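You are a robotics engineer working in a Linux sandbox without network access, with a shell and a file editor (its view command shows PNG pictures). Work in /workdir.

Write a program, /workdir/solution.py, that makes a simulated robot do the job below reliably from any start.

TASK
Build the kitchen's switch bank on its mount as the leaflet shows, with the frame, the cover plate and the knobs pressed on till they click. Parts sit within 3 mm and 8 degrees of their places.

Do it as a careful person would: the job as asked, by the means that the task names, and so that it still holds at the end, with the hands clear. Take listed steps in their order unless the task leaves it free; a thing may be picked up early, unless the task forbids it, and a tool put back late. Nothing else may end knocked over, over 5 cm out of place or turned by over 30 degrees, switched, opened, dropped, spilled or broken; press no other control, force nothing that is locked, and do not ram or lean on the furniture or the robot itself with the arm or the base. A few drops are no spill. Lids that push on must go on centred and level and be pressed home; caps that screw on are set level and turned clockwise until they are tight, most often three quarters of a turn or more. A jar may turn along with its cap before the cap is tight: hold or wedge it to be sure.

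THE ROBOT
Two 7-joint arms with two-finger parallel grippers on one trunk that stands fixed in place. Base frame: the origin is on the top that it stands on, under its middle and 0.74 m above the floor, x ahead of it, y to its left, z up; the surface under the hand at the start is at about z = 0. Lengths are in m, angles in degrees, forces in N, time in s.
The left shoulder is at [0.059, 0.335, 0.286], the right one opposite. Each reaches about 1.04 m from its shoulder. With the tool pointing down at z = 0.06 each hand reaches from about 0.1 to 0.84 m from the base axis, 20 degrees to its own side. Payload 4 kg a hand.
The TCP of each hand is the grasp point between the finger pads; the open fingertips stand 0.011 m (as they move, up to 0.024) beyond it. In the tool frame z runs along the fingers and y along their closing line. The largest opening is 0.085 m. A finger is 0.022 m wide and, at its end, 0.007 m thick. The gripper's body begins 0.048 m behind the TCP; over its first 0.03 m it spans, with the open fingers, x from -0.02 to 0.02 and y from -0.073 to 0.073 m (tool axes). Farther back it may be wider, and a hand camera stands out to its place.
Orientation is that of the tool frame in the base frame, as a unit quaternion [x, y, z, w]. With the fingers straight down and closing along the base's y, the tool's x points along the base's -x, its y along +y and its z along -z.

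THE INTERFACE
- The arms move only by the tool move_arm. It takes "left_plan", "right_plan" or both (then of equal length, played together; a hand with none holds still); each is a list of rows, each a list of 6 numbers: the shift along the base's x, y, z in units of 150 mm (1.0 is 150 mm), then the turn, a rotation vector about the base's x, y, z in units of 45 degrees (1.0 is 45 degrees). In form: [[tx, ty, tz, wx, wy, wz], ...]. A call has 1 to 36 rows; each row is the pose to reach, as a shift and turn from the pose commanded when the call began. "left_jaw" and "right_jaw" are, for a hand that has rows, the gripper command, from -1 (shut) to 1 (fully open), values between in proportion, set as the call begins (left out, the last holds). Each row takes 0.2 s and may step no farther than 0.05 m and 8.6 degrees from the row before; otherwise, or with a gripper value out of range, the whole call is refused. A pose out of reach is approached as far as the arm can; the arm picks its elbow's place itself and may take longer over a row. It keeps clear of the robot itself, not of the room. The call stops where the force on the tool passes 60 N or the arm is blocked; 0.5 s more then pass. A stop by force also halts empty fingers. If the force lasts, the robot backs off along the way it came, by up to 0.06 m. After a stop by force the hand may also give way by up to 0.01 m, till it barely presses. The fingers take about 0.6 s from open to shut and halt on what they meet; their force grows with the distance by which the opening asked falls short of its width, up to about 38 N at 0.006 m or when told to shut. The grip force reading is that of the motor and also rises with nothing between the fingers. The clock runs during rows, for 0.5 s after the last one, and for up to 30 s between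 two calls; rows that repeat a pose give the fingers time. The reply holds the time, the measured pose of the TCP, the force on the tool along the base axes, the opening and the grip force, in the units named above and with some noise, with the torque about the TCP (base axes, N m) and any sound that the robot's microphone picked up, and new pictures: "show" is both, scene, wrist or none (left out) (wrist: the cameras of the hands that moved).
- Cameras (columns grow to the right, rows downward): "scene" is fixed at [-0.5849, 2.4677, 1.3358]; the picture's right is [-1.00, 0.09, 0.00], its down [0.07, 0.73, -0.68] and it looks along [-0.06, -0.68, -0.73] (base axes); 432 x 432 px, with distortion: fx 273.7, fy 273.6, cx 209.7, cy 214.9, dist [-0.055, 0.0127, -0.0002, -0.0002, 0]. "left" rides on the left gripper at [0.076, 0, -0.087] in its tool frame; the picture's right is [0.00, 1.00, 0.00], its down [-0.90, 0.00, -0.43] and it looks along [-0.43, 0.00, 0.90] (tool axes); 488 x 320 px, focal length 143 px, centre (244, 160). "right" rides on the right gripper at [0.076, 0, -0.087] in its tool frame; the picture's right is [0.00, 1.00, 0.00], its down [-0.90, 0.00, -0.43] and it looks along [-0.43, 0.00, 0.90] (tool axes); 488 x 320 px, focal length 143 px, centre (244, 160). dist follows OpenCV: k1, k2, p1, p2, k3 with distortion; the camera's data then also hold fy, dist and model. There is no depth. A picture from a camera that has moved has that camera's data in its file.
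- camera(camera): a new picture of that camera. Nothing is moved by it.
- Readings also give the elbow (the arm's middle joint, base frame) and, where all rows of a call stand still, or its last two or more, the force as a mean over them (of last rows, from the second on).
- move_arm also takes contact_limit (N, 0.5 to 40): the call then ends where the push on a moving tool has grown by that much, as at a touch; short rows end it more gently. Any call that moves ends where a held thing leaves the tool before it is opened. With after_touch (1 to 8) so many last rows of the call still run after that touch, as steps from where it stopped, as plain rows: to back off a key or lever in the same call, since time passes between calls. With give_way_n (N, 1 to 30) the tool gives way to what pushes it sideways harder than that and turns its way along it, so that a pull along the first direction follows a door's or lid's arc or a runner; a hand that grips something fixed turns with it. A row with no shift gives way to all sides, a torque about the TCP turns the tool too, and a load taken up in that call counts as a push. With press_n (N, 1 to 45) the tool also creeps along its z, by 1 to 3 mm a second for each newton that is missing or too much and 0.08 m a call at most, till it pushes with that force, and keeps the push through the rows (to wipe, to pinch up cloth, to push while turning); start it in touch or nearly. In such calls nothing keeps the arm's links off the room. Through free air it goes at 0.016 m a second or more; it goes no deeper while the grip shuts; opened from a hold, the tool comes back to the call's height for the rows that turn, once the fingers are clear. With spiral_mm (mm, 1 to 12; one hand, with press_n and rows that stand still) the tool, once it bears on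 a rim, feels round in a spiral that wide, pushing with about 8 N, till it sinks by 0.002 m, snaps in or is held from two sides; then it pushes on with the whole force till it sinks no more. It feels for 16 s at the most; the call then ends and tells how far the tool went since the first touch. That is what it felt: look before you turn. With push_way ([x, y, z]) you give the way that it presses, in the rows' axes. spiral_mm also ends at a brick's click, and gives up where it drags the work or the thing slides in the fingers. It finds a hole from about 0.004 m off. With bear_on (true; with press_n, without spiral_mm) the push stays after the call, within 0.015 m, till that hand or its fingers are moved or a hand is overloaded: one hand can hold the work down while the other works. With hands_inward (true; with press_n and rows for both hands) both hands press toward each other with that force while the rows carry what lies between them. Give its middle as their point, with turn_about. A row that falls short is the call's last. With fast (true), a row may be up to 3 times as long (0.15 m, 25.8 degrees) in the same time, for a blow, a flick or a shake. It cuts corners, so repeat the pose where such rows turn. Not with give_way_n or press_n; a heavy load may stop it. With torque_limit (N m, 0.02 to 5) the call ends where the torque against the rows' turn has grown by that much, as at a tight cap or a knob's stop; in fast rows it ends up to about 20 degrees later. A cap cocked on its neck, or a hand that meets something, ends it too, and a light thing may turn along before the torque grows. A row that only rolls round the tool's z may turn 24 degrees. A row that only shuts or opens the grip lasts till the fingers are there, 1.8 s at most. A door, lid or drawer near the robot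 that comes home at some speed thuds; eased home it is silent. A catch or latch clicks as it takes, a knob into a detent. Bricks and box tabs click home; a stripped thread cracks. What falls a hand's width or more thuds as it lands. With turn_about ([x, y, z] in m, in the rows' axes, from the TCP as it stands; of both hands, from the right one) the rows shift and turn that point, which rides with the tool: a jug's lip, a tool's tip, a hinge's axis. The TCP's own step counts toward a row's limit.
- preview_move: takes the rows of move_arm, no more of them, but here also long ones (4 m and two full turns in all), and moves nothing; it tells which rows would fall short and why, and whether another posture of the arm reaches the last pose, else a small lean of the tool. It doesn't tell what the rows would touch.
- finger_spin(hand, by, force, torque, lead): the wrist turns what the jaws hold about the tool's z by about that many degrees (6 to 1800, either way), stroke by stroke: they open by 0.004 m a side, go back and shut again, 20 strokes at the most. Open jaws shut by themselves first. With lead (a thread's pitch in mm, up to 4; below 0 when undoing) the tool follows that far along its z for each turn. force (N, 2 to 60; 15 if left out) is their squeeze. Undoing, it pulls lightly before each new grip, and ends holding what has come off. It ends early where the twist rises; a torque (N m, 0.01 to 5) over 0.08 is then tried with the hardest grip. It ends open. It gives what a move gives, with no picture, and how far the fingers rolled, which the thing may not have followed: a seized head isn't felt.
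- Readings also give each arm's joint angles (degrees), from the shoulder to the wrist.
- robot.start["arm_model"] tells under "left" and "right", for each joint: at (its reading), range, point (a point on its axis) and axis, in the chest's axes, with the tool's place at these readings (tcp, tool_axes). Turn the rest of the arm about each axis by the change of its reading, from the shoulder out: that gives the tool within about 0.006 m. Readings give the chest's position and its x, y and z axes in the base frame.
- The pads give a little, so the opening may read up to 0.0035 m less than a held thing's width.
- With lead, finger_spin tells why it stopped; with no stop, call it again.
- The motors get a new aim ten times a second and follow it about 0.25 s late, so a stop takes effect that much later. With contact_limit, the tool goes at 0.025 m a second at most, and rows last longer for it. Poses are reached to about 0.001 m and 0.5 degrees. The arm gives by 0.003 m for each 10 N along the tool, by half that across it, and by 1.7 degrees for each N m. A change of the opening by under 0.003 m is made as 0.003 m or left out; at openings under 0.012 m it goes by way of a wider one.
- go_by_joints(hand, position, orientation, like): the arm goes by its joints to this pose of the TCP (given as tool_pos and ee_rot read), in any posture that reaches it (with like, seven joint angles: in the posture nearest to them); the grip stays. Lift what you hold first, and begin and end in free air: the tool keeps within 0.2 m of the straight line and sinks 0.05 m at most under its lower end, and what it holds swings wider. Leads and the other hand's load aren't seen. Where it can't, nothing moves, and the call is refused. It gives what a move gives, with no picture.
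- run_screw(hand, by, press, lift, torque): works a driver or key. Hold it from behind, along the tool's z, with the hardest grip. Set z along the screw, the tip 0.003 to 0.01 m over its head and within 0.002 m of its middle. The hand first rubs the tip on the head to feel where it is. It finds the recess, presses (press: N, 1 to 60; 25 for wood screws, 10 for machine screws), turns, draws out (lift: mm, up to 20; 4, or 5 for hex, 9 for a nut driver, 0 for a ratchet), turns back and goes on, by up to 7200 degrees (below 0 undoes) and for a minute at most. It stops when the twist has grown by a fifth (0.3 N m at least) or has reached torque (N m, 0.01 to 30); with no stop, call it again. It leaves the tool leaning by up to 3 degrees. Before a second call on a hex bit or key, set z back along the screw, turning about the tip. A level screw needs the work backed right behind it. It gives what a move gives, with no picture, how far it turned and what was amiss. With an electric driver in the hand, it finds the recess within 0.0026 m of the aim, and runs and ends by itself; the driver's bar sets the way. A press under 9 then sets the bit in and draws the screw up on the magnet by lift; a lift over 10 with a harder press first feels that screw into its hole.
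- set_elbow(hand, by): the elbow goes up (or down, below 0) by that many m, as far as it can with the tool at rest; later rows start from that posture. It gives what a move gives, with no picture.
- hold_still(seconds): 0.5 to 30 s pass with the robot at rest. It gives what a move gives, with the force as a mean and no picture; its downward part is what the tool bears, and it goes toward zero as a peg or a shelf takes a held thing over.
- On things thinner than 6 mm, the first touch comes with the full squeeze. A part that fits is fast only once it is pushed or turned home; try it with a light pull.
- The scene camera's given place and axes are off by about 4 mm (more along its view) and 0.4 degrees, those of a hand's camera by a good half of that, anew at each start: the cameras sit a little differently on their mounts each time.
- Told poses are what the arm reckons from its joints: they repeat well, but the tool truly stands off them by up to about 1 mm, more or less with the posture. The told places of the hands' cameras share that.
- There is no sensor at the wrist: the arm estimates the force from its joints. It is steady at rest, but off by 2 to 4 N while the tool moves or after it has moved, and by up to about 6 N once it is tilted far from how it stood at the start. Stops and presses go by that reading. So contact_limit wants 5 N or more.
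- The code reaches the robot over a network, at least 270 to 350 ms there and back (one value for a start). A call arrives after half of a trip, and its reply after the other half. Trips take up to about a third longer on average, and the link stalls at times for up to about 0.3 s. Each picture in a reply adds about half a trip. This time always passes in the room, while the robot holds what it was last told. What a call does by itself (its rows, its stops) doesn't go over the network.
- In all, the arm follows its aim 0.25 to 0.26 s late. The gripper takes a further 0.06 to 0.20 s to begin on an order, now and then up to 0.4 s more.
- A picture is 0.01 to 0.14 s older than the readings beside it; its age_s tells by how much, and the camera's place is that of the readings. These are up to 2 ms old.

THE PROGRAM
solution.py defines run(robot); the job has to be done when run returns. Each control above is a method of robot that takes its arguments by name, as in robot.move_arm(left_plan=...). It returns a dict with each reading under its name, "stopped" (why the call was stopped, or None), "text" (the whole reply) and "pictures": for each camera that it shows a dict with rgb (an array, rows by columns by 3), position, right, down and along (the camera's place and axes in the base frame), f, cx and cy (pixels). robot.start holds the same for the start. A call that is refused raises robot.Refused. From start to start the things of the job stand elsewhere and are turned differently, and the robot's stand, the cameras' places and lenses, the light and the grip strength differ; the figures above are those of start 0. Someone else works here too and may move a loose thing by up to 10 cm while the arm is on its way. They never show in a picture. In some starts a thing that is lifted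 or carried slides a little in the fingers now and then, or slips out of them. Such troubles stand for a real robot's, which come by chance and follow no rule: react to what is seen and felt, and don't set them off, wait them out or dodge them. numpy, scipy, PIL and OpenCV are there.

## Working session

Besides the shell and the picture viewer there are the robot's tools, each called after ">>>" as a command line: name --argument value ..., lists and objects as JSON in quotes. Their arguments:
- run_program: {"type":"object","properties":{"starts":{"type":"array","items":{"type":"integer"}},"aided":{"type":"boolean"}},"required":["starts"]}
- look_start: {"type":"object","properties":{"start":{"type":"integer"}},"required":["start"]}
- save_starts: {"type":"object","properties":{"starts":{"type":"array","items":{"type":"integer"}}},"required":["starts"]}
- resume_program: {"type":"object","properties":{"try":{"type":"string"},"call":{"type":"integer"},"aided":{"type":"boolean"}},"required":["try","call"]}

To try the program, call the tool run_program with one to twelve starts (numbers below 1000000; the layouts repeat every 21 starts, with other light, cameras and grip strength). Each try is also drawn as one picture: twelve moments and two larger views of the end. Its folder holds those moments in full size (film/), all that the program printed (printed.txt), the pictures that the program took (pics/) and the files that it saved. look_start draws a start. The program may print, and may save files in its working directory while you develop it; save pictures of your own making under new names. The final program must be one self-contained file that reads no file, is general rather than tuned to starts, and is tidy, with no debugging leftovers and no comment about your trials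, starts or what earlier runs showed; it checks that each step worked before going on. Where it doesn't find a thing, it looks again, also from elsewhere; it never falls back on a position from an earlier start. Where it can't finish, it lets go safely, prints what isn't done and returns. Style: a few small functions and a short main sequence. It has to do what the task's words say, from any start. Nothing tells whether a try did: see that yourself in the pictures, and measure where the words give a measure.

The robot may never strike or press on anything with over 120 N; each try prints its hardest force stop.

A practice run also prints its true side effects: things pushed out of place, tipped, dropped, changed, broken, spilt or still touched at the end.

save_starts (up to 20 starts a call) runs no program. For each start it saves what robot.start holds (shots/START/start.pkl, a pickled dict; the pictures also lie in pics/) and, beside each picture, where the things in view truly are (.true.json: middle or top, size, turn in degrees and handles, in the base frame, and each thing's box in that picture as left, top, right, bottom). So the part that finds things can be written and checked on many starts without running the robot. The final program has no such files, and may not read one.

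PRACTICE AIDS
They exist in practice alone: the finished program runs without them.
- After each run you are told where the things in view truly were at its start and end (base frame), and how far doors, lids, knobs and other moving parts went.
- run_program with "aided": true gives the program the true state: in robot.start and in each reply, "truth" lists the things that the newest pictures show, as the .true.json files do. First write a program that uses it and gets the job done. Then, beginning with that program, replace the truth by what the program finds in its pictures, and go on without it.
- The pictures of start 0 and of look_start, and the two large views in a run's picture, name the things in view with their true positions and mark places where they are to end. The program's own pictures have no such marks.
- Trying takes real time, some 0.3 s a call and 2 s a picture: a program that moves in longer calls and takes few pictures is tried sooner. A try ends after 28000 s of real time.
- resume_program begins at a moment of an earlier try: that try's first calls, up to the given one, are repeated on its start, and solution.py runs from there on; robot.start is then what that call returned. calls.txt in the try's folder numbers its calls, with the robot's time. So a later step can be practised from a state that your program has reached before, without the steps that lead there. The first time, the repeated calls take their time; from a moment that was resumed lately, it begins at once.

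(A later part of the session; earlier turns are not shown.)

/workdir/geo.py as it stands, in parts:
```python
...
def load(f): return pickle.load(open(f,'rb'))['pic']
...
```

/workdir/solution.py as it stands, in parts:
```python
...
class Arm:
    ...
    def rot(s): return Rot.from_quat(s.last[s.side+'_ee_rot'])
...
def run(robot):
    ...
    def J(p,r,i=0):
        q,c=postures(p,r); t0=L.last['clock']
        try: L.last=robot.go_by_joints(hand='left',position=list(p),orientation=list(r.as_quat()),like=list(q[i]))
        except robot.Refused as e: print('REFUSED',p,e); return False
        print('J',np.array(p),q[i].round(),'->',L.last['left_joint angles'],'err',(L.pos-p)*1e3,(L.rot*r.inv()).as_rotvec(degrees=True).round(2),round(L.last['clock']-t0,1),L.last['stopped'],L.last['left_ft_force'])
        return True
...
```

View /workdir/v/a.png

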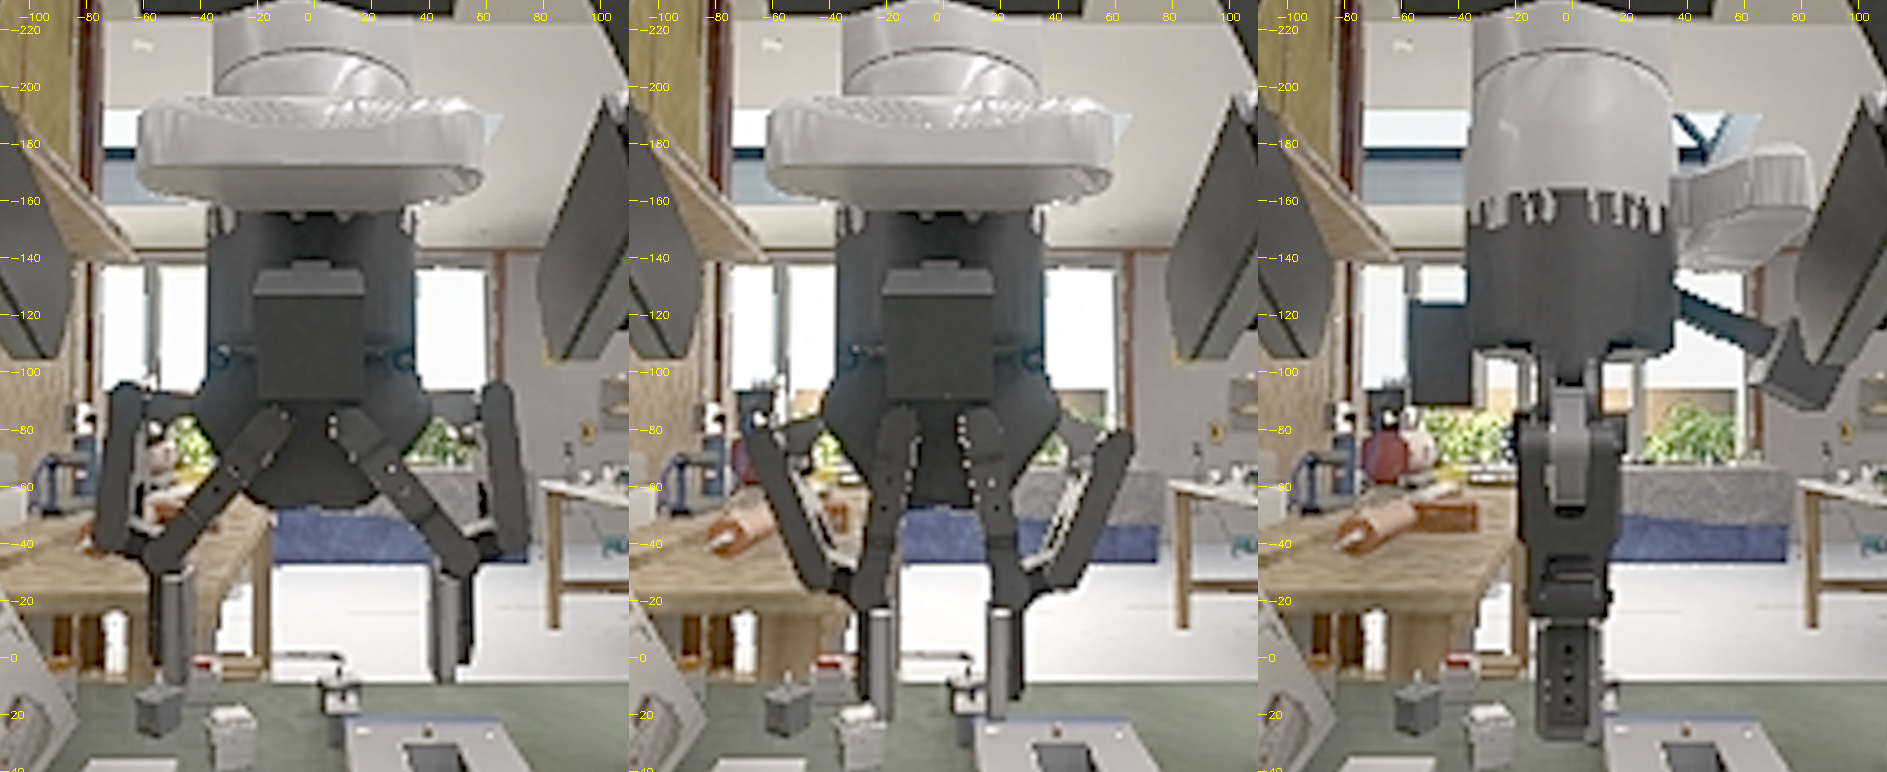

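```bash
mkdir -p /workdir/src; cd /workdir/src; cat > 1_shapes.py <<'E'
"""Build the kitchen's switch bank: frame, modules, cover plate and knobs, with the left hand and its camera.

Poses are 4 x 4 matrices in the base frame; lengths are in m unless a name or a docstring says mm.
"""
from dataclasses import dataclass
from functools import lru_cache
from itertools import product

import cv2
import numpy as np
from numpy.linalg import inv, norm
from scipy.optimize import least_squares
from scipy.spatial.transform import Rotation as Rot

MM = 1e-3
PITCH = 26 * MM


class Trouble(Exception):
    """A step did not work."""


# ---------------------------------------------------------------- poses and shapes

def pose(xyz=(0, 0, 0), yaw=0.0, pitch=0.0, roll=0.0):
    return rigid(xyz, Rot.from_euler("ZYX", [yaw, pitch, roll], degrees=True))


def rigid(xyz, rot):
    out = np.eye(4)
    out[:3, :3], out[:3, 3] = rot.as_matrix(), xyz
    return out


def twist(six):
    return rigid(six[:3], Rot.from_rotvec(six[3:]))


def turn_of(at):
    return Rot.from_matrix(at[..., :3, :3])


def yaw_of(at):
    return np.degrees(np.arctan2(at[1, 0], at[0, 0]))


def moved(at, points):
    return points @ np.swapaxes(at[..., :3, :3], -1, -2) + at[..., None, :3, 3]


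def raised(at, by):
    return pose((0, 0, by)) @ at


def apart(a, b):
    return norm(a[:3, 3] - b[:3, 3])


@dataclass
class Box:
    """A box with its edges rounded by a radius."""
    at: np.ndarray
    half: np.ndarray
    radius: float = 0.0

    def put(self, at):
        return Box(at @ self.at, self.half, self.radius)

    def local(self, points):
        return (points - self.at[:3, 3]) @ self.at[:3, :3]

    def distance(self, points):
        d = np.abs(self.local(points)) - self.half
        return norm(np.maximum(d, 0), axis=-1) + np.minimum(d.max(-1), 0) - self.radius

    def hides(self, points, eye, margin):
        start = self.local(points)
        ray = self.local(eye) - start + 1e-12
        half = self.half + self.radius + margin
        a, b = (-half - start) / ray, (half - start) / ray
        return np.minimum(np.maximum(a, b).min(-1), 1) > np.maximum(np.minimum(a, b).max(-1), 0)

    def skin(self, step):
        ticks = [np.linspace(-h, h, int(np.ceil(2 * h / step)) + 1) for h in self.half]
        grid = np.array(list(product(*ticks)))
        points = moved(self.at, grid[(np.abs(grid) >= self.half - 1e-9).any(1)])
        return np.c_[points, np.full(len(points), self.radius)]


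def block(wide, long, low, high, x=0, y=0, radius=0):
    """A box from sizes in mm."""
    return Box(pose(np.array([x, y, (low + high) / 2]) * MM), np.array([wide, long, high - low]) * MM / 2, radius * MM)


def edge(a, b, face1, face2, smooth=False):
    """Samples of an edge given in mm: point, direction, the normals of its two faces, and if it shows only as a silhouette."""
    a, b = np.array(a, float), np.array(b, float)
    length = norm(b - a)
    count = max(1, round(length / (2.5 if length < 60 else 4)))
    points = a + (np.arange(count)[:, None] + 0.5) / count * (b - a)
    return np.c_[points * MM, np.tile([*(b - a) / length, *face1, *face2, smooth], (count, 1))]


def oblong(wide, long, x=0, y=0):
    return np.array([(-1, -1), (1, -1), (1, 1), (-1, 1)]) * (wide / 2, long / 2) + (x, y)


def ring(radius, x=0, y=0):
    angle = np.linspace(0, 2 * np.pi, 24 if radius > 5 else 10, endpoint=False)
    return radius / np.cos(np.pi / len(angle)) * np.c_[np.cos(angle), np.sin(angle)] + (x, y)


def mark(outline, z):
    """The edges of a figure on a face that looks up."""
    return np.vstack([edge((*a, z), (*b, z), (0, 0, 1), (0, 0, 1)) for a, b in zip(outline, np.roll(outline, -1, 0))])


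def prism(outline, low, high):
    following = np.roll(outline, -1, 0)
    sides = [(b[1] - a[1], a[0] - b[0], 0) / norm(b - a) for a, b in zip(outline, following)]
    edges = []
    for i, (a, b) in enumerate(zip(outline, following)):
        edges += [edge((*a, high), (*b, high), sides[i], (0, 0, 1)), edge((*a, low), (*b, low), sides[i], (0, 0, -1)),
                  edge((*a, low), (*a, high), sides[i], sides[i - 1], len(outline) > 4)]
    return np.vstack(edges)


@dataclass
class Shape:
    """What a kind of thing looks like, with its origin under its middle and its length along y."""
    edges: np.ndarray
    boxes: list


def make_shapes():
    slots = (np.arange(8) - 3.5) * PITCH / MM
    module = [prism(oblong(21.6, 27.6), 1, 23), prism(oblong(24, 32), 23, 31)]
    module_boxes = [block(21.6, 27.6, 0, 23), block(24, 32, 23, 31)]
    switch = Shape(np.vstack(module + [prism(oblong(18, 24), 31, 37)]), module_boxes + [block(18, 24, 31, 38)])
    return {
        "mount": Shape(np.vstack([mark(oblong(104, 292), 40), mark(oblong(38, 214), 40),
                                  edge((-52, 132, 40), (52, 132, 40), (0, 0, 1), (0, 0, 1))]
                                 + [mark(ring(3.2, x, y), 40) for x in (-41, 41) for y in (-134, 122)]),
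                       [block(104, 292, 0, 40), block(14, 24, 8, 26, y=156), block(4, 4, 40, 50, y=114), block(4, 4, 40, 50, y=-114)]),
        "frame": Shape(np.vstack([mark(oblong(48, 244), 8)] + [mark(oblong(29, 23, y=y), 8) for y in slots]
                                 + [mark(ring(3.4, y=y), 8) for y in (-114, 114)]), [block(48, 244, 0, 8)]),
        "cover": Shape(np.vstack([prism(oblong(57, 253), 0, 21)] + [mark(oblong(25.3, 19.4, y=y), 21) for y in slots[:4]]
                                 + [mark(ring(3.8, y=y), 21) for y in slots[4:]]), [block(57, 253, 0, 21)]),
        "dimmer": Shape(np.vstack(module + [prism(ring(2.9), 31, 43)]), module_boxes + [block(4.4, 4.4, 31, 44)]),
        "white": switch, "red": switch, "orange": switch,
        "knob": Shape(prism(ring(10.5), 0, 13.3), [block(19.4, 8, 0, 13.5), block(8, 19.4, 0, 13.5), block(14.8, 14.8, 0, 13.5)]),
    }


SHAPES = make_shapes()


@dataclass(eq=False)
class Thing:
    kind: str
    at: np.ndarray

    @property
    def boxes(self):
        return [box.put(self.at) for box in SHAPES[self.kind].boxes]


def boxes_of(things):
    return [box for thing in things for box in thing.boxes]


def fingertip(opening):
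    """How far the fingertips stand beyond the TCP."""
    return np.sqrt(0.0575 ** 2 - (opening / 2 - 0.0057) ** 2) - 0.033


def hand_boxes(opening):
    """The fingers with their links, the palm, the camera and the wrist, in the tool frame."""
    def link(a, b, wide):
        (y, z), (dy, dz) = np.add(a, b) / 2, np.subtract(b, a)
        return Box(pose((0, y * MM, z * MM), roll=np.degrees(np.arctan2(dz, dy))), np.array([wide / 2, np.hypot(dy, dz) / 2 + 4, 6]) * MM)

    h, tip = opening / 2 / MM, fingertip(opening) / MM
    inner, outer = (h + 7.5, tip - 45), (h + 25.5, tip - 51)
    finger = [block(22, 7.5, tip - 38, tip, y=h + 3.75), block(16, 6, tip - 40, tip - 7, y=h + 10.5),
              link(inner, outer, 27), link((13, -77), inner, 37), link(outer, (61, -62 - h * 0.6), 22)]
    return finger + [box.put(pose(yaw=180)) for box in finger] + [
        block(30, 70, -105, -51), block(22, 32, -126, -87, x=-46), block(32, 34, -118, -85, x=81),
        block(42, 92, -166, -134, x=56), block(0, 0, -200, -125, radius=39), block(0, 0, -315, -200, radius=48)]


@lru_cache
def hand_points(opening_mm):
    return np.vstack([box.skin(0.012 if box.half.min() < 0.01 else 0.02) for box in hand_boxes(opening_mm * MM)])


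def clearance(tools, points, obstacles):
    """For each pose of the tool, the least gap between its points (x, y, z, radius) and the obstacles."""
    world = moved(np.asarray(tools), points[:, :3])
    low, high = world.min((0, 1)) - 0.1, world.max((0, 1)) + 0.1
    gap = np.full(len(world), 0.05)
    for box in obstacles:
        if (np.abs(box.at[:3, 3] - (low + high) / 2) < (high - low) / 2 + np.abs(box.at[:3, :3]) @ box.half).all():
            gap = np.minimum(gap, (box.distance(world) - points[:, 3]).min(1))
    return gap

E
cat > 2_arm.py <<'E'

# ---------------------------------------------------------------- the left arm

SHOULDER = np.array([0.06, 0.33, 0.286])
UPPER_ARM, FOREARM, WRIST = 0.4208, 0.3143, 0.3096
JOINT_END = np.array([175, 126, 175, 145, 175, 117, 175])
ROBOT_BOXES = [block(0, 0, 0, 230, 60, 330, 48), block(0, 0, 230, 300, 60, 330, 66), block(0, 0, 0, 150, radius=85),
               block(0, 0, 0, 1000, radius=40)]
TABLE = block(3000, 3000, -100, 0)


def tool_pose(xyz, yaw, lean):
    """Fingers down, closing on a level line; the wrist leans toward yaw, which tips the camera over the work."""
    return pose(xyz, yaw, 180 + lean)


def forward(joints):
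    q = np.atleast_2d(joints) * [-1, 1, 1, 1, 1, 1, 1] + [0, 0, 0, 0, 0, 0, 180]
    upper = Rot.from_euler("ZYZ", q[:, :3], degrees=True)
    lower = upper * Rot.from_euler("y", q[:, 3:4], degrees=True)
    tool = lower * Rot.from_euler("ZYZ", q[:, 4:], degrees=True)
    out = np.tile(np.eye(4), (len(q), 1, 1))
    out[:, :3, :3] = tool.as_matrix()
    out[:, :3, 3] = SHOULDER + upper.apply([0, 0, UPPER_ARM]) + lower.apply([0, 0, FOREARM]) + tool.apply([0, 0, WRIST])
    return out


def postures(tool):
    """Joint angles with the elbow up that reach this pose, and how awkward each set is."""
    wrist = tool[:3, 3] - WRIST * tool[:3, 2] - SHOULDER
    span = norm(wrist)
    if not 0.251 < span < 0.715:
        return np.zeros((0, 7)), np.zeros(0)
    elbow = np.arccos((span ** 2 - UPPER_ARM ** 2 - FOREARM ** 2) / (2 * UPPER_ARM * FOREARM))
    rise = np.arccos((span ** 2 + UPPER_ARM ** 2 - FOREARM ** 2) / (2 * UPPER_ARM * span))
    swivel = np.radians(np.arange(-50, 51, 10))
    upper = (Rot.from_rotvec(swivel[:, None] * wrist / span)
             * Rot.from_euler("ZY", [np.arctan2(wrist[1], wrist[0]), np.arccos(wrist[2] / span) - rise + 1e-5]))
    hand = (upper * Rot.from_euler("y", elbow)).inv() * turn_of(tool) * Rot.from_euler("z", np.pi)
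    q = np.degrees(np.c_[upper.as_euler("ZYZ") * [-1, 1, 1], np.full(len(swivel), elbow), hand.as_euler("ZYZ")])
    q = (np.vstack([q, q * [1, 1, 1, 1, 1, -1, 1] + [0, 0, 0, 0, 180, 0, 180]]) + 180) % 360 - 180
    room = np.delete(JOINT_END - np.abs(q), 3, 1)
    cramped = np.c_[35 - room, 28 - np.abs(q[:, 5])].clip(0)
    cost = (np.tile(swivel, 2) / 0.7) ** 2 + (cramped ** 2).sum(1) / 150
    return q[room.min(1) > 8], cost[room.min(1) > 8]


def posture_for(tool, near, weight=1 / 60):
    """The best posture for this pose, coming from the posture near, and its cost."""
    q, cost = postures(tool)
    if not len(q):
        return None, np.inf
    cost = cost + weight * norm(q - near, axis=1)
    return q[cost.argmin()], cost.min()


def joint_line(a, b):
    return forward(np.linspace(a, b, int(np.abs(b - a).max() / 3) + 3))


def legs(a, b):
    """Split a move by the joints till each piece stays near the straight line."""
    path = joint_line(a, b)[:, :3, 3]
    off = path - np.linspace(path[0], path[-1], len(path))
    if norm(off, axis=1).max() < 0.12 and path[:, 2].min() > path[[0, -1], 2].min() - 0.03:
        return [b]
    return legs(a, (a + b) / 2) + legs((a + b) / 2, b)


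class Hand:
    """The left hand: where it is, where it was told to be, and what it holds."""

    def __init__(self, robot):
        self.robot = robot
        self.load = None
        self.camera_error = np.zeros(6)
        self.note(robot.start)
        self.aim = self.at

    def note(self, reply):
        self.reply = reply
        self.at = rigid(reply["left_tool_pos"], Rot.from_quat(reply["left_ee_rot"]))
        self.joints = np.array(reply["left_joint angles"])
        self.opening = reply["left_grip_width"]

    def move(self, *targets, opening=None, step=0.03, rest=0, **options):
        """Go straight through these poses; tells whether the move ran to its end."""
        rows, last = [], np.zeros(6)
        for target in targets:
            row = np.r_[target[:3, 3] - self.aim[:3, 3], (turn_of(target) * turn_of(self.aim).inv()).as_rotvec(degrees=True)]
            count = int(max(norm((row - last)[:3]) / step, norm((row - last)[3:]) / 7)) + 1
            rows += np.linspace(last, row, count + 1)[1:].tolist()
            last = row
        rows = np.array(rows + rows[-1:] * rest) / [0.15, 0.15, 0.15, 45, 45, 45]
        if opening is not None:
            options["left_jaw"] = float(np.clip(opening / 0.0425 - 1, -1, 1))
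        self.note(self.robot.move_arm(left_plan=rows.tolist(), **options))
        done = not self.reply["stopped"] and "out of reach" not in self.reply["text"]
        self.aim = targets[-1] if done and "press_n" not in options else self.at
        return done

    def grip(self, opening):
        self.move(self.aim, opening=opening, rest=3)

    def points(self):
        held = [box.skin(0.015) for box in self.load.boxes] if self.load else []
        return np.vstack([hand_points(round(self.opening / MM))] + held)

    def routes(self, goal, obstacles):
        """Ways by the joints to the posture goal that keep clear of the obstacles, the lowest first."""
        points, ends = self.points(), np.array([self.joints, goal])
        gap = min(0.015, clearance(forward(ends), points, obstacles).min() - 0.003)
        for lift in (0, 0.03, 0.06, 0.1, 0.15, 0.2, 0.26):
            level = forward(ends)[:, 2, 3].min() + lift
            vias = [posture_for(raised(at, level - at[2, 3]), q, 1 / 5)[0] if at[2, 3] < level - 0.005 else q
                    for at, q in zip(forward(ends), ends)]
            if all(q is not None for q in vias):
                route = [ends[0], *vias, goal]
                pieces = [(a, b) for a, b in zip(route, route[1:]) if np.abs(a - b).max() > 1e-6]
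                if all(clearance(joint_line(a, b), points, obstacles).min() > gap for a, b in pieces):
                    yield [q for a, b in pieces for q in legs(a, b)]

    def travel(self, target, obstacles, goal=None):
        """Go to a pose in free air by the joints."""
        goal = posture_for(target, self.joints)[0] if goal is None else goal
        for _ in range(3 if goal is not None else 0):
            for route in self.routes(goal, obstacles):
                start = self.joints
                try:
                    for q, at in zip(route, [*forward(route)[:-1], target]):
                        self.go_by_joints(at, q)
                    return
                except self.robot.Refused:
                    if start is not self.joints:
                        break
            else:
                break
        raise Trouble("no clear way for the arm")

    def go_by_joints(self, at, q):
        self.note(self.robot.go_by_joints(hand="left", position=at[:3, 3].tolist(),
                                          orientation=turn_of(at).as_quat().tolist(), like=q.tolist()))
        self.aim = self.at if self.reply["stopped"] else at
        if self.reply["stopped"]:
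            self.move(raised(self.at, 0.03))
            raise Trouble("the arm was stopped on its way")

    def look(self):
        self.move(self.aim, show="wrist")
        return View(self.reply["pictures"]["left"], self.at, self.opening, self.camera_error)


def park_right_arm(robot):
    start = np.array(robot.start["right_tool_pos"])
    rows = np.vstack([np.linspace(start, [start[0], start[1], 0.38], 6), np.linspace([start[0], start[1], 0.38], [0.36, -0.42, 0.38], 16)])
    robot.move_arm(right_plan=np.c_[(rows - start) / 0.15, np.zeros((len(rows), 3))].tolist())

E
cat > 3_vision.py <<'E'

# ---------------------------------------------------------------- seeing

class View:
    """A picture of the hand camera, with the pose and the opening of the hand that took it."""

    def __init__(self, picture, tool, opening, camera_error):
        self.rgb = cv2.GaussianBlur(picture["rgb"].astype(np.float32), (0, 0), 0.6)
        self.told = rigid(picture["position"], Rot.from_matrix(np.c_[picture["right"], picture["down"], picture["along"]]))
        self.f, self.centre = picture["f"], np.array([picture["cx"], picture["cy"]]) - 0.5
        self.tool = tool
        self.hand = [box.put(tool) for box in hand_boxes(opening)[:11]]
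        self.correct(camera_error)

    def correct(self, camera_error):
        self.camera = self.told @ twist(camera_error)
        self.eye = self.camera[:3, 3]

    def project(self, points):
        local = (points - self.eye) @ self.camera[:3, :3]
        return self.centre + self.f * local[..., :2] / np.maximum(local[..., 2:], 1e-3)

    def on_level(self, pixels, z):
        rays = np.c_[(pixels - self.centre) / self.f, np.ones(len(pixels))] @ self.camera[:3, :3].T
        return self.eye + rays * (z - self.eye[2]) / np.minimum(rays[:, 2:], -0.05)

    def sample(self, pixels, image=None):
        grid = pixels.reshape(len(pixels), -1, 2).astype(np.float32)
        values = cv2.remap(self.rgb if image is None else image, grid, None, cv2.INTER_LINEAR, borderMode=cv2.BORDER_REPLICATE)
        return values.reshape(pixels.shape[:-1] + values.shape[2:])

    def sees(self, points, blockers=()):
        seen = (np.abs(self.project(points) - self.centre) < self.centre - 3).all(-1)
        for boxes, margin in ((self.hand, 0.0012), (blockers, -0.0002)):
            for box in boxes:
                seen[seen] = ~box.hides(points[seen], self.eye, margin)
        return seen

    def outline(self, kind, at, blockers=()):
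        """The samples of a thing's edges that this picture shows, in the thing's own frame."""
        edges = SHAPES[kind].edges
        to_eye = moved(inv(at), self.eye[None]) - edges[:, :3]
        one, two = (to_eye * edges[:, 6:9]).sum(1) > 0, (to_eye * edges[:, 9:12]).sum(1) > 0
        edges = edges[np.where(edges[:, 12] > 0, one != two, one | two)]
        return edges[self.sees(moved(at, edges[:, :3]), [*Thing(kind, at).boxes, *blockers])]

    def normals(self, edges, at):
        pixels = self.project(moved(at, edges[:, :3]))
        along = self.project(moved(at, edges[:, :3] + MM * edges[:, 3:6])) - pixels
        return pixels, along[..., ::-1] * (-1, 1) / (norm(along, axis=-1, keepdims=True) + 1e-9)

    def snap(self, edges, at, reach):
        """Find the picture's edge within reach pixels of each sample: samples, found pixels, normals and weights."""
        if not len(edges):
            return np.zeros((0, 3)), np.zeros((0, 2)), np.zeros((0, 2)), np.zeros(0)
        pixels, normal = self.normals(edges, at)
        steps = np.arange(-reach - 1, reach + 1.01, 0.25)
        line = pixels[:, None] + steps[:, None] * normal[:, None]
        profile = sum(self.sample(line + side * normal[:, None, ::-1] * (-1, 1)) for side in (-0.8, 0, 0.8)) / 3
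        slope, steps = norm(profile[:, 6:] - profile[:, :-6], axis=2), steps[4:-4]
        before, here, after = slope[:, :-2], slope[:, 1:-1], slope[:, 2:]
        merit = np.sqrt(here) * np.exp(-(steps / reach) ** 2) * ((here >= before) & (here > after))
        pick = np.arange(len(edges)), merit.argmax(1)
        shift = steps[pick[1]] + 0.125 * (before - after)[pick] / np.minimum((before + after - 2 * here)[pick], -1e-6)
        weight = (merit[pick] > 0) * np.clip((here[pick] - 3) / 12, 0, 1)
        return edges[:, :3], pixels + np.clip(shift, -reach, reach)[:, None] * normal, normal, weight


def misfit(view, at, snapped):
    points, found, normal, _ = snapped
    return ((view.project(moved(at, points)) - found) * normal).sum(-1)


ON_TABLE = (10, 10, 1, 0.2, 0.2, 15)


def fit(views, kind, at, freedom=ON_TABLE, blockers=(), reaches=(4, 3, 2, 1.5, 1.5)):
    """Lay a thing's edges on those of the pictures. freedom: how far it may be off, in mm and degrees of its own axes.

    Gives its pose, and the share of the edges in view that were found.
    """
    sigma = np.r_[np.multiply(freedom[:3], MM), np.radians(freedom[3:])]
    shift, nudges = np.zeros(6), np.array([twist(step) for step in np.eye(6) * 1e-5])
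    for reach in reaches:
        now = at @ twist(shift)
        snaps = [view.snap(view.outline(kind, now, blockers), now, reach) for view in views]
        strength = np.concatenate([snapped[3] for snapped in snaps])
        if len(strength) < 12:
            return at, 0.0
        for _ in range(3):
            now = at @ twist(shift)
            errors = np.hstack([misfit(view, np.array([now, *now @ nudges]), snapped) for view, snapped in zip(views, snaps)])
            slope = (errors[1:] - errors[0]) / 1e-5
            weighted = slope * strength / (1 + (errors[0] / (0.3 * reach)) ** 2)
            shift -= np.linalg.solve(weighted @ slope.T + np.diag(sigma ** -2), weighted @ errors[0] + shift / sigma ** 2)
    return at @ twist(shift), float(np.mean(strength * np.exp(-(errors[0] / 0.8) ** 2)))


def blobs(mask, least):
    count, labels, stats, _ = cv2.connectedComponentsWithStats(mask.astype(np.uint8))
    return [np.argwhere(labels == i) for i in range(1, count) if stats[i, cv2.CC_STAT_AREA] >= least]


def bounds(points):
    """Middle, width, length and yaw of the least oblong round the points, with its length along its own y."""
    middle, (a, b), yaw = cv2.minAreaRect(np.float32(points[:, :2]))
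    return np.array(middle), min(a, b), max(a, b), yaw if a < b else yaw + 90


def find_mount(views):
    """The mount, by the blue strip at its end."""
    best, best_share = None, 0.4
    for view in views:
        red, green, blue = np.moveaxis(view.rgb, 2, 0)
        for blob in blobs((blue > 1.5 * red + 8) & (blue > 1.25 * green + 5), 30):
            middle, wide, long, yaw = bounds(view.on_level(blob[:, ::-1], 0.04))
            if 0.085 < long < 0.125 and wide < 0.03 and (best is None or abs(norm(middle - best[:2, 3]) - 0.139) > 0.02):
                for side in (90, -90):
                    at, share = fit(views, "mount", pose((*middle, 0), yaw + side) @ pose((0, -0.139, 0)), (10, 10, 4, 1, 1, 10),
                                    reaches=(6, 5, 4, 3, 2, 2))
                    if share > best_share:
                        best, best_share = at, share
    return best


def calibrate(views, mount):
    """Solve for the camera's true seat on the hand and for the mount, from views with the hand turned different ways."""
    sigma = np.r_[[3 * MM] * 3, [0.007] * 3, 1, 1, 0.3 * MM, 1] / 8
    values = np.r_[np.zeros(6), mount[:2, 3], 0, yaw_of(mount)]
    prior = values.copy()

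    def apply(x):
        for view in views:
            view.correct(x[:6])
        return pose(x[6:9], x[9])

    def errors(x):
        at = apply(x)
        return np.concatenate([misfit(view, at, snapped) * snapped[3] for view, snapped in zip(views, snaps)])

    for reach in (6, 4, 3, 2, 1.5):
        at = apply(values)
        snaps = [view.snap(view.outline("mount", at, ROBOT_BOXES), at, reach) for view in views]
        values = least_squares(lambda x: np.r_[np.arcsinh(errors(x) * 4 / reach) * reach / 4, (x - prior) / sigma / 8], values,
                               x_scale="jac", max_nfev=8).x
    return values[:6], apply(values)

E
cd ..; cat > dev.py <<'E'

_run = run
def run(robot):
    import pickle, time, traceback, sys
    log = [('start', {}, robot.start)]
    class Spy:
        start = robot.start
        Refused = robot.Refused
        def __getattr__(s, name):
            def call(**kw):
                try:
                    r = getattr(robot, name)(**kw)
                except robot.Refused as e:
                    log.append((name, kw, {'refused': str(e)})); D('REFUSED', name, e); raise
                log.append((name, kw, r)); _N[0] += 1
                return r
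            return call
    t0 = time.time()
    try:
        _run(Spy())
    finally:
        pickle.dump(log, open('log.pkl', 'wb'))
        D('real time', round(time.time() - t0))
        open('dev.txt', 'w').write('\n'.join(_L) + '\n')
_L = []; _N = [0]
def D(*a):
    with np.printoptions(precision=2, suppress=True, linewidth=200):
        _L.append('[%d] ' % _N[0] + ' '.join(str(round(x, 4)) if isinstance(x, float) else str(x) for x in a))
E
cat > exp_survey.py <<'E'

UNKNOWN_ROOM = [block(3000, 3000, -100, 110), Box(pose((0.45, 0.3, 0), pitch=-54) @ pose((0.165, 0, -0.1)), np.array([0.165, 1, 0.1]))]
SURVEY = [(0.19, 0.62, 0.22, 0, 10), (0.25, 0.76, 0.22, 0, 0), (0.46, 0.68, 0.22, 0, 5), (0.46, 0.42, 0.22, 0, 5), (0.31, 0.36, 0.22, 0, 20), (0.46, 0.16, 0.22, 0, 5), (0.22, 0.1, 0.22, 0, 10)]
def run(robot):
    hand = Hand(robot); park_right_arm(robot)
    room = UNKNOWN_ROOM + ROBOT_BOXES
    views = []
    for x, y, z, yaw, lean in SURVEY:
        try:
            hand.travel(tool_pose((x, y, z), yaw, lean), room); views.append(hand.look()); D(hand.joints)
        except Trouble as e: D(x, y, e)
    mount = find_mount(views); D(mount[:3, 3] * 1e3, yaw_of(mount))
    for y, yaw, lean in ((-0.02, -90, 30), (0.03, 90, 30), (0, 0, 30)):
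        try:
            hand.travel(mount @ tool_pose((0.04, y, 0.15), yaw, lean), room); views.append(hand.look()); D(hand.joints)
        except Trouble as e: D(x, y, e)
    k, mount = calibrate(views, mount); D(k[:3] * 1e3, np.degrees(k[3:]), mount[:3, 3] * 1e3, yaw_of(mount))
E
cat > lib.py <<'E'
import glob,pickle,numpy as np,cv2
np.set_printoptions(precision=2,suppress=True,linewidth=200)
exec(compile(''.join(open(f).read() for f in sorted(glob.glob('/workdir/src/*.py'))),'sol','exec'))
def D(*a): print(*a)
def getlog(run): return pickle.load(open(glob.glob(f'/workdir/runs/{run}*/log.pkl')[0],'rb'))
def mkview(r,k=np.zeros(6)):
    return View(r['pictures']['left'],rigid(r['left_tool_pos'],Rot.from_quat(r['left_ee_rot'])),r['left_grip_width'],k)
def views_of(log,k=np.zeros(6)):
    return [mkview(r,k) for n,kw,r in log[1:] if 'left' in (r.get('pictures') or {})]
def show(v,things=(),sc=2,crop=None,blockers=(),gamma=1):
    im=cv2.resize((255*(v.rgb[:,:,::-1]/255)**gamma).astype(np.uint8),None,fx=sc,fy=sc,interpolation=cv2.INTER_CUBIC)
    for t in things:
        e=v.outline(t.kind,t.at,blockers)
        for u in (v.project(moved(t.at,e[:,:3]))+.5)*sc-.5: cv2.circle(im,(int(round(u[0])),int(round(u[1]))),0 if sc<4 else 1,(0,0,255),-1)
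    return im if crop is None else im[crop[1]*sc:crop[3]*sc,crop[0]*sc:crop[2]*sc]
def tile(ims,cols,out='/workdir/v/a.png'):
    H=max(i.shape[0] for i in ims);W=max(i.shape[1] for i in ims)
    M=np.zeros(((len(ims)+cols-1)//cols*H,cols*W,3),np.uint8)
    for k,i in enumerate(ims):
        r,c=divmod(k,cols);M[r*H:r*H+i.shape[0],c*W:c*W+i.shape[1]]=i if i.ndim==3 else i[...,None]
    cv2.imwrite(out,M)
E
cat src/*.py exp_survey.py dev.py > solution.py
python3 - <<'E'
from lib import *
import time
for s in range(20):
    st=pickle.load(open(f'shots/{s}/start.pkl','rb'))
    vs=[View(st['pictures'][h],rigid(st[h+'_tool_pos'],Rot.from_quat(st[h+'_ee_rot'])),0.085,np.zeros(6)) for h in('left','right')]
    t=time.time();m=find_mount(vs); print(s,None if m is None else (m[:3,3]*1e3,round(yaw_of(m),1)),round(time.time()-t,1), (forward(st['left_joint angles'])[0,:3,3]-st['left_tool_pos'])*1e3)
print(len(hand_points(40)))
E
```

```text
0 (array([256.63, 341.55,  -7.39]), np.float64(0.1)) 0.1 [-4.97 -1.3   0.69]
1 (array([204.48, 381.63,  -0.43]), np.float64(-0.3)) 0.1 [-1.92 -2.57  1.61]
2 (array([211.01, 285.23,  10.03]), np.float64(0.6)) 0.1 [-8.92 -1.34  3.96]
3 (array([255.27, 495.79,   4.21]), np.float64(0.1)) 0.1 [-1.38 -2.06  0.74]
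4 None 0.0 [-1.62 -2.53  1.72]
5 (array([254.09, 391.84,   2.2 ]), np.float64(-0.1)) 0.1 [-4.04 -4.13  1.  ]
6 (array([253.99, 537.7 ,   0.59]), np.float64(-0.2)) 0.0 [-1.78 -3.53  1.45]
7 (array([253.01, 438.19,  -0.38]), np.float64(-0.0)) 0.1 [-2.72 -3.1   1.82]
8 (array([254.08, 539.46,   3.42]), np.float64(-0.1)) 0.0 [-2.02 -1.36  0.13]
9 (array([255.43, 336.88,  -0.64]), np.float64(0.3)) 0.1 [-4.22 -0.3   2.46]
10 (array([254.26, 541.71,   0.11]), np.float64(0.0)) 0.1 [-1.18 -0.23  0.45]
11 None 0.0 [-4.87 -1.68  1.92]
12 (array([255.9 , 541.29,   0.33]), np.float64(0.3)) 0.1 [-5.56 -0.75  0.42]
13 None 0.0 [-2.1  -3.26  1.52]
14 (array([ 784.07, 1395.5 ,    4.1 ]), np.float64(-104.4)) 0.0 [-11.44  -1.03   3.62]
15 (array([206.14, 492.71,   1.73]), np.float64(-0.1)) 0.1 [-1.29 -1.67  0.51]
16 (array([248.32, 451.58,   7.33]), np.float64(0.3)) 0.1 [-1.55 -0.9   0.16]
17 (array([250.99, 344.01,  -6.82]), np.float64(0.4)) 0.1 [-7.6  -1.79  3.43]
18 (array([206.96, 339.14,   1.56]), np.float64(0.1)) 0.1 [-3.28 -3.63  0.41]
19 (array([252.39, 444.57,   2.49]), np.float64(0.0)) 0.1 [-2.73 -3.34  2.02]
573
```

>>> run_program --starts '[4,2]' --aided true

```text
start 4: the program ran to its end; ended at 57 s after 20 calls; force stops 0; side effects: none; picture: runs/006_start4/film.png
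truly, at the start (base frame, m): dimmer module middle [0.015, 0.572, 0.022], turned -76.0 degrees; dimmer module middle [0.104, 0.632, 0.022], turned -51.0 degrees; dimmer module middle [0.105, 0.699, 0.022], turned 173.0 degrees; dimmer module middle [0.2, 0.677, 0.022], turned 57.0 degrees; white switch middle [0.386, 0.709, 0.019], turned -104.0 degrees; white switch middle [0.241, 0.757, 0.019], turned -159.0 degrees; red switch middle [0.307, 0.691, 0.019], turned -127.0 degrees; orange indicator middle [0.441, 0.744, 0.019], turned -169.0 degrees; grid frame middle [0.295, 0.414, 0.004], turned 92.0 degrees; cover plate middle [0.39, 0.465, 0.01], turned -93.0 degrees; dimmer knob middle [0.277, 0.219, 0.007], turned -151.0 degrees; dimmer knob middle [0.186, 0.32, 0.007], turned -170.0 degrees; dimmer knob middle [0.14, 0.234, 0.007], turned 37.0 degrees; dimmer knob middle [0.142, 0.415, 0.007], turned -134.0 degrees; wing nut middle [0.335, 0.025, 0.01], turned -90.0 degrees; wing nut middle [0.335, 0.095, 0.01], turned -90.0 degrees
truly, at the end (base frame, m): dimmer module middle [0.015, 0.572, 0.022], turned -76.0 degrees; dimmer module middle [0.104, 0.632, 0.022], turned -51.0 degrees; dimmer module middle [0.105, 0.699, 0.022], turned 173.0 degrees; dimmer module middle [0.2, 0.677, 0.022], turned 57.0 degrees; white switch middle [0.241, 0.757, 0.019], turned -159.0 degrees; red switch middle [0.307, 0.691, 0.019], turned -127.0 degrees; grid frame middle [0.295, 0.414, 0.004], turned 92.0 degrees; cover plate middle [0.39, 0.465, 0.01], turned -93.0 degrees; dimmer knob middle [0.277, 0.219, 0.007], turned -151.0 degrees; dimmer knob middle [0.186, 0.32, 0.007], turned -170.0 degrees; dimmer knob middle [0.14, 0.234, 0.007], turned 37.0 degrees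; dimmer knob middle [0.142, 0.415, 0.007], turned -134.0 degrees; switch leaflet middle [0.547, 0.459, 0.133], turned -93.0 degrees; clamp block middle [0.376, -0.407, 0.027], turned 0.0 degrees; clamp block middle [0.376, -0.345, 0.027], turned 0.0 degrees; end board middle [0.23, -0.396, 0.028], turned 0.0 degrees

start 2: the program ran to its end; ended at 75 s after 27 calls; force stops 0; side effects: none; picture: runs/006_start2/film.png
truly, at the start (base frame, m): dimmer module middle [0.297, 0.531, 0.022], turned -117.0 degrees; dimmer module middle [0.306, 0.392, 0.022], turned -83.0 degrees; dimmer module middle [0.508, 0.551, 0.022], turned -46.0 degrees; dimmer module middle [0.125, 0.25, 0.022], turned 0.0 degrees; white switch middle [0.192, 0.564, 0.019], turned -119.0 degrees; white switch middle [0.374, 0.483, 0.019], turned -46.0 degrees; red switch middle [0.306, 0.465, 0.019], turned -99.0 degrees; grid frame middle [0.306, 0.225, 0.004], turned -85.0 degrees; cover plate middle [0.404, 0.223, 0.01], turned -86.0 degrees; dimmer knob middle [0.285, 0.066, 0.007], turned 158.0 degrees; switch leaflet middle [0.573, 0.211, 0.133], turned -91.0 degrees; wing nut middle [0.335, -0.105, 0.01], turned -90.0 degrees; blue dentil mould middle [0.215, -0.093, 0.01], turned 0.0 degrees; wing nut middle [0.335, -0.175, 0.01], turned -90.0 degrees; pink bead mould middle [0.215, -0.173, 0.01], turned 0.0 degrees
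truly, at the end (base frame, m): dimmer module middle [0.297, 0.531, 0.022], turned -117.0 degrees; dimmer module middle [0.306, 0.392, 0.022], turned -83.0 degrees; dimmer module middle [0.125, 0.25, 0.022], turned 0.0 degrees; white switch middle [0.192, 0.564, 0.019], turned -119.0 degrees; red switch middle [0.306, 0.465, 0.019], turned -99.0 degrees; orange indicator middle [0.101, 0.519, 0.019], turned -144.0 degrees; grid frame middle [0.306, 0.225, 0.004], turned -85.0 degrees; cover plate middle [0.404, 0.223, 0.01], turned -86.0 degrees; dimmer knob middle [0.084, 0.016, 0.007], turned 115.0 degrees; dimmer knob middle [0.285, 0.066, 0.007], turned 158.0 degrees; dimmer knob middle [0.06, 0.205, 0.007], turned 133.0 degrees; dimmer knob middle [0.101, 0.143, 0.007], turned -97.0 degrees; switch leaflet middle [0.573, 0.211, 0.133], turned -91.0 degrees; long board middle [0.367, -0.365, 0.031], turned -90.0 degrees; long board middle [0.407, -0.365, 0.031], turned -90.0 degrees; long board middle [0.447, -0.365, 0.031], turned -90.0 degrees
truly, parts that move: caulking gun trigger turns from 0 (shut) to 24 (open) degrees: -0 at the start, -0 to -0 on the way, -0 at the end
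```

```bash
cd /workdir; cat runs/006_start4/dev.txt runs/006_start2/dev.txt; python3 - <<'E'
from lib import *
vs=views_of(getlog('006_start4'))+views_of(getlog('006_start2'))[:6]
tile([show(v,sc=1) for v in vs],4)
E
```

```text
[3] [ -53.7   11.     4.9  112.5    8.6   62.1 -126. ]
[5] [ -63.6   26.1    3.8   89.2   -1.6   64.7 -112.3]
[7] [ -38.7   36.7    1.3   70.8    2.6   76.2 -141. ]
[9] [  25.7   29.5   56.7   97.1  -23.    71.8 -143.2]
[11] [  46.9   24.5   70.7  113.2  -14.8   77.6 -148.6]
[14] [ -3.3  30.3 -38.6  90.2  16.8  70.6 141.7]
[16] [  4.2  12.5 -49.7 115.9   1.5  61.7 125.7]
[16] [204.71 491.81  -0.4 ] 0.0123
[16] 0.22 -0.02 no clear way for the arm
[18] [-87.8  32.9 -37.  112.2   1.4  65.  140.6]
[20] [-70.   49.9 -72.9 114.7  41.8  88.6 154.1]
[20] [-1.56  1.61  0.36] [ 0.18 -0.09  0.06] [205.51 489.64  -0.27] -0.0421
[20] real time 20
[3] [ -26.1   12.4   38.3  113.3    1.5   61.4 -116.7]
[5] [ -54.1   26.5   18.2   89.6   -8.7   65.3 -105.8]
[7] [ -30.5   37.2   16.7   71.    -6.7   76.8 -134. ]
[9] [  25.7   29.9   57.1   96.9  -23.3   72.3 -142.9]
[11] [  47.1   24.7   71.1  113.3  -15.    77.7 -148.2]
[14] [ -3.1  30.3 -38.4  90.   16.5  70.8 141.7]
[16] [  4.6  12.6 -49.5 115.9   1.7  61.7 125.5]
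[16] [204.18 289.24   3.86] -0.2333
[20] [  10.7   24.2  -49.8  131.1 -145.   -66.7    3.7]
[25] [-70.7  15.2 -37.7 139.2 -21.8  47.7 140.4]
[27] [-34.4  34.5 -58.  121.3  17.5  68.7 143.8]
[27] [0.31 0.65 5.42] [ 0.05  0.25 -0.27] [205.62 291.16  -0.75] 0.0281
[27] real time 27
```

View /workdir/v/a.png

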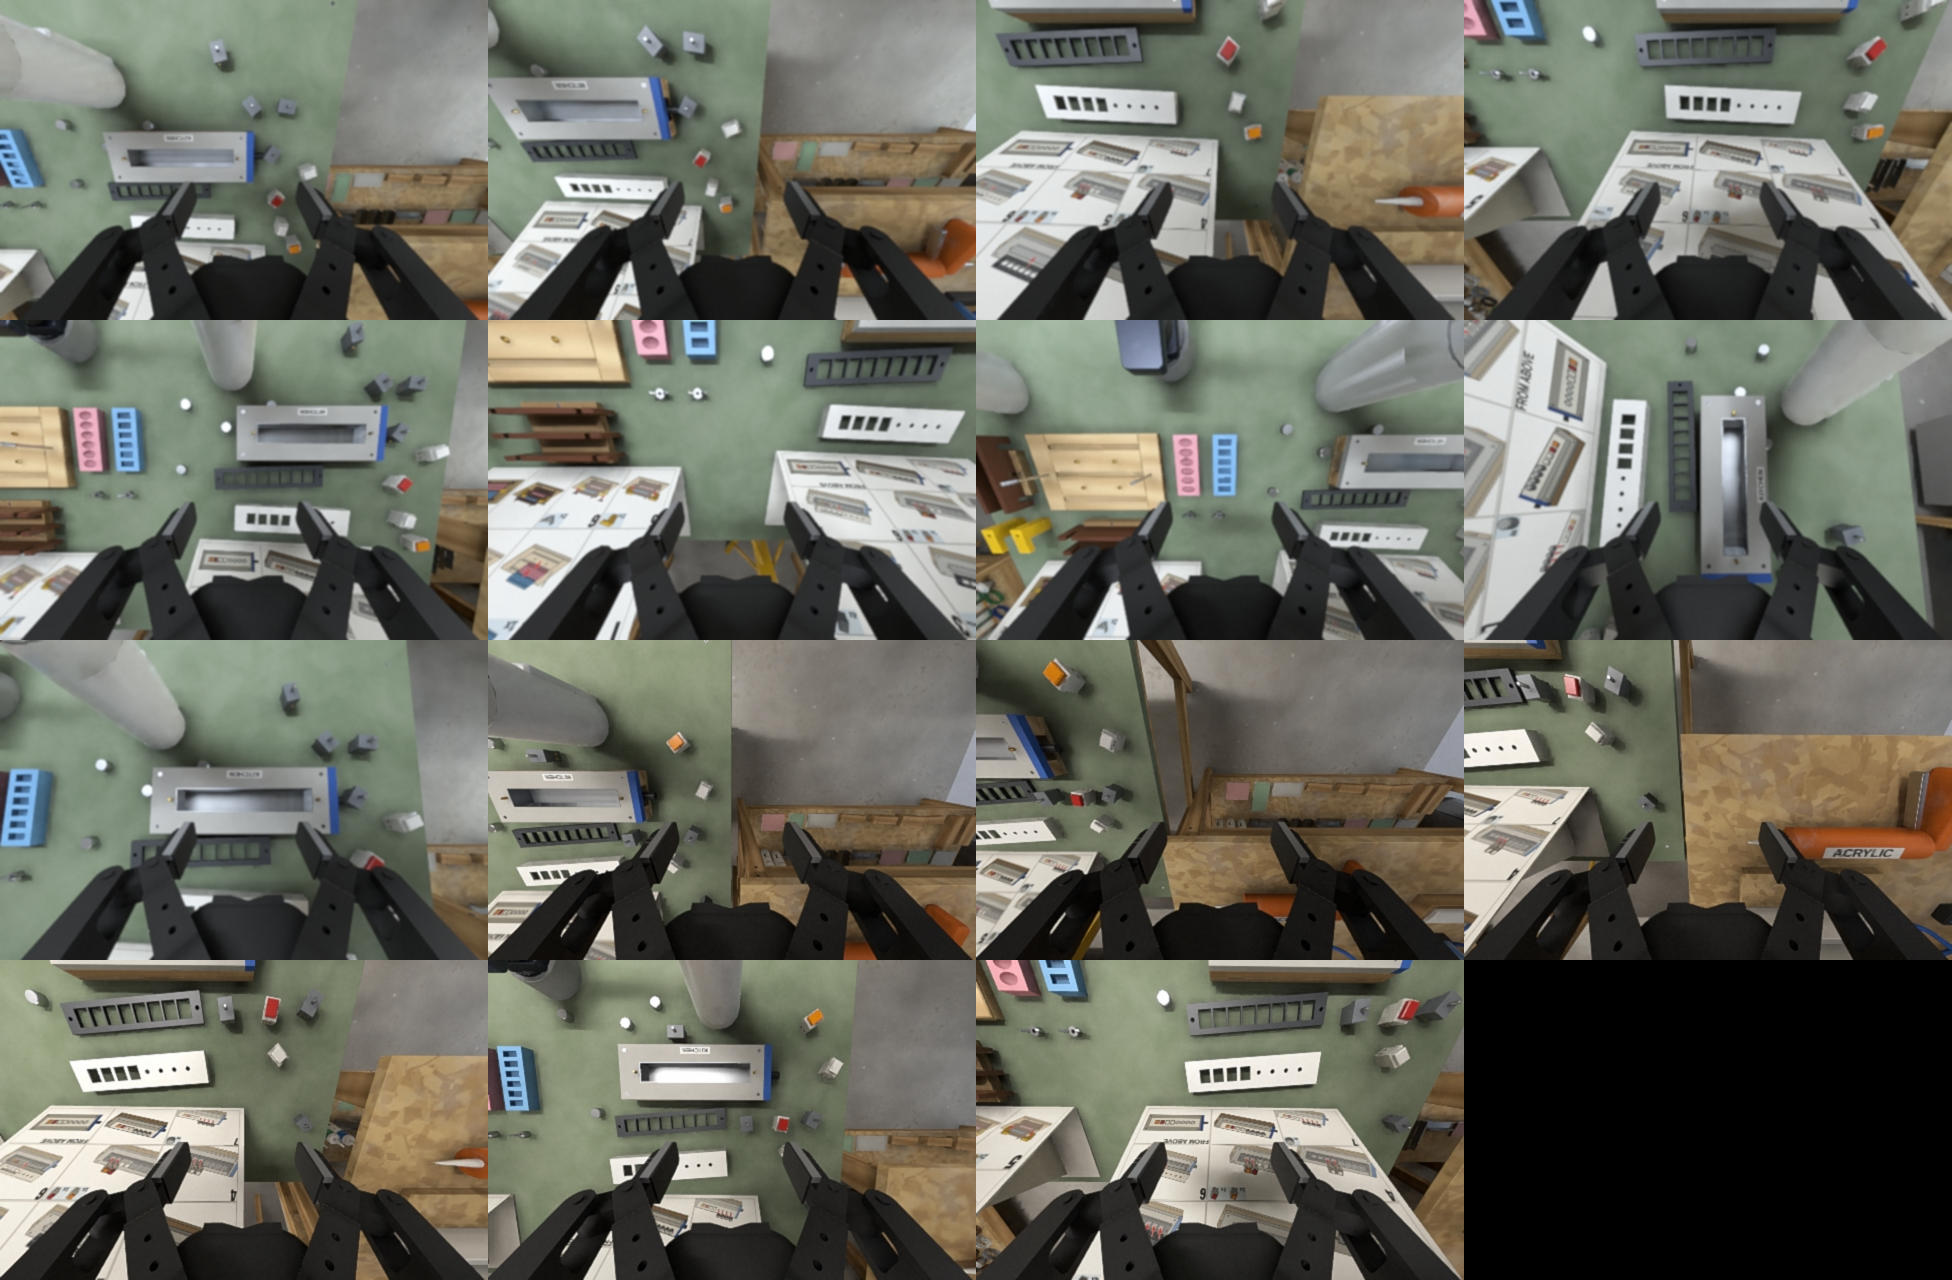

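```bash
cd /workdir; cat > exp_survey.py <<'E'

UNKNOWN_ROOM = [block(3000, 3000, -100, 110), Box(pose((0.43, 0.3, 0), pitch=-54) @ pose((0.165, 0, -0.1)), np.array([0.165, 1, 0.1]))]
SURVEY = [(-0.11, 0.2, -45), (0.05, 0.24, -90), (0.2, 0.22, 0), (0.17, 0, 0), (0.2, -0.22, 0), (0.05, -0.22, 90), (-0.11, -0.2, 60), (0, 0, 0)]
CAMERA = np.array([0.076, 0, -0.087])

def look_from(hand, eye, facing, obstacles):
    away = np.r_[(eye - SHOULDER)[:2], 0]
    eye = eye + away * max(0, 0.13 / norm(away) - 1)
    options = []
    for turn, lean in product(range(-120, 121, 15), (5, 15, 25, 35)):
        tool = tool_pose(eye, facing + turn, lean) @ pose(-CAMERA)
        q, cost = posture_for(tool, hand.joints)
        if q is not None and clearance([tool], hand.points(), obstacles)[0] > 0.015:
            options.append((cost + (turn / 35) ** 2 + ((lean - 10) / 15) ** 2, tool))
    for _, tool in sorted(options, key=lambda option: option[0])[:4]:
        try:
            hand.travel(tool, obstacles)
            D('view', eye, facing, round(yaw_of(tool) + 180) % 360, hand.joints)
            return [hand.look()]
        except Trouble as e:
            D(e)
    return []

def run(robot):
    hand = Hand(robot); park_right_arm(robot)
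    room = UNKNOWN_ROOM + ROBOT_BOXES
    views = look_from(hand, np.array([0.28, 0.5, 0.36]), 0, room)
    mount = find_mount(views)
    if mount is None:
        D('NO MOUNT'); views += look_from(hand, np.array([0.25, 0.62, 0.3]), 0, room); mount = find_mount(views)
    D(mount[:3, 3] * 1e3, yaw_of(mount))
    for x, y, yaw in SURVEY:
        views += look_from(hand, np.r_[mount[:2, 3] + (x, y), 0.28], yaw, room)
    k, mount = calibrate(views, mount); D('cal', k[:3] * 1e3, np.degrees(k[3:]), mount[:3, 3] * 1e3, yaw_of(mount))
E
sed -i 's/if 0.085 < long < 0.125 and wide < 0.03 and (best/if 0.085 < long < 0.125 and wide < 0.03 and norm(middle) < 1 and (best/' src/3_vision.py
cat src/*.py exp_survey.py dev.py > solution.py
```

```text
(no output)
```

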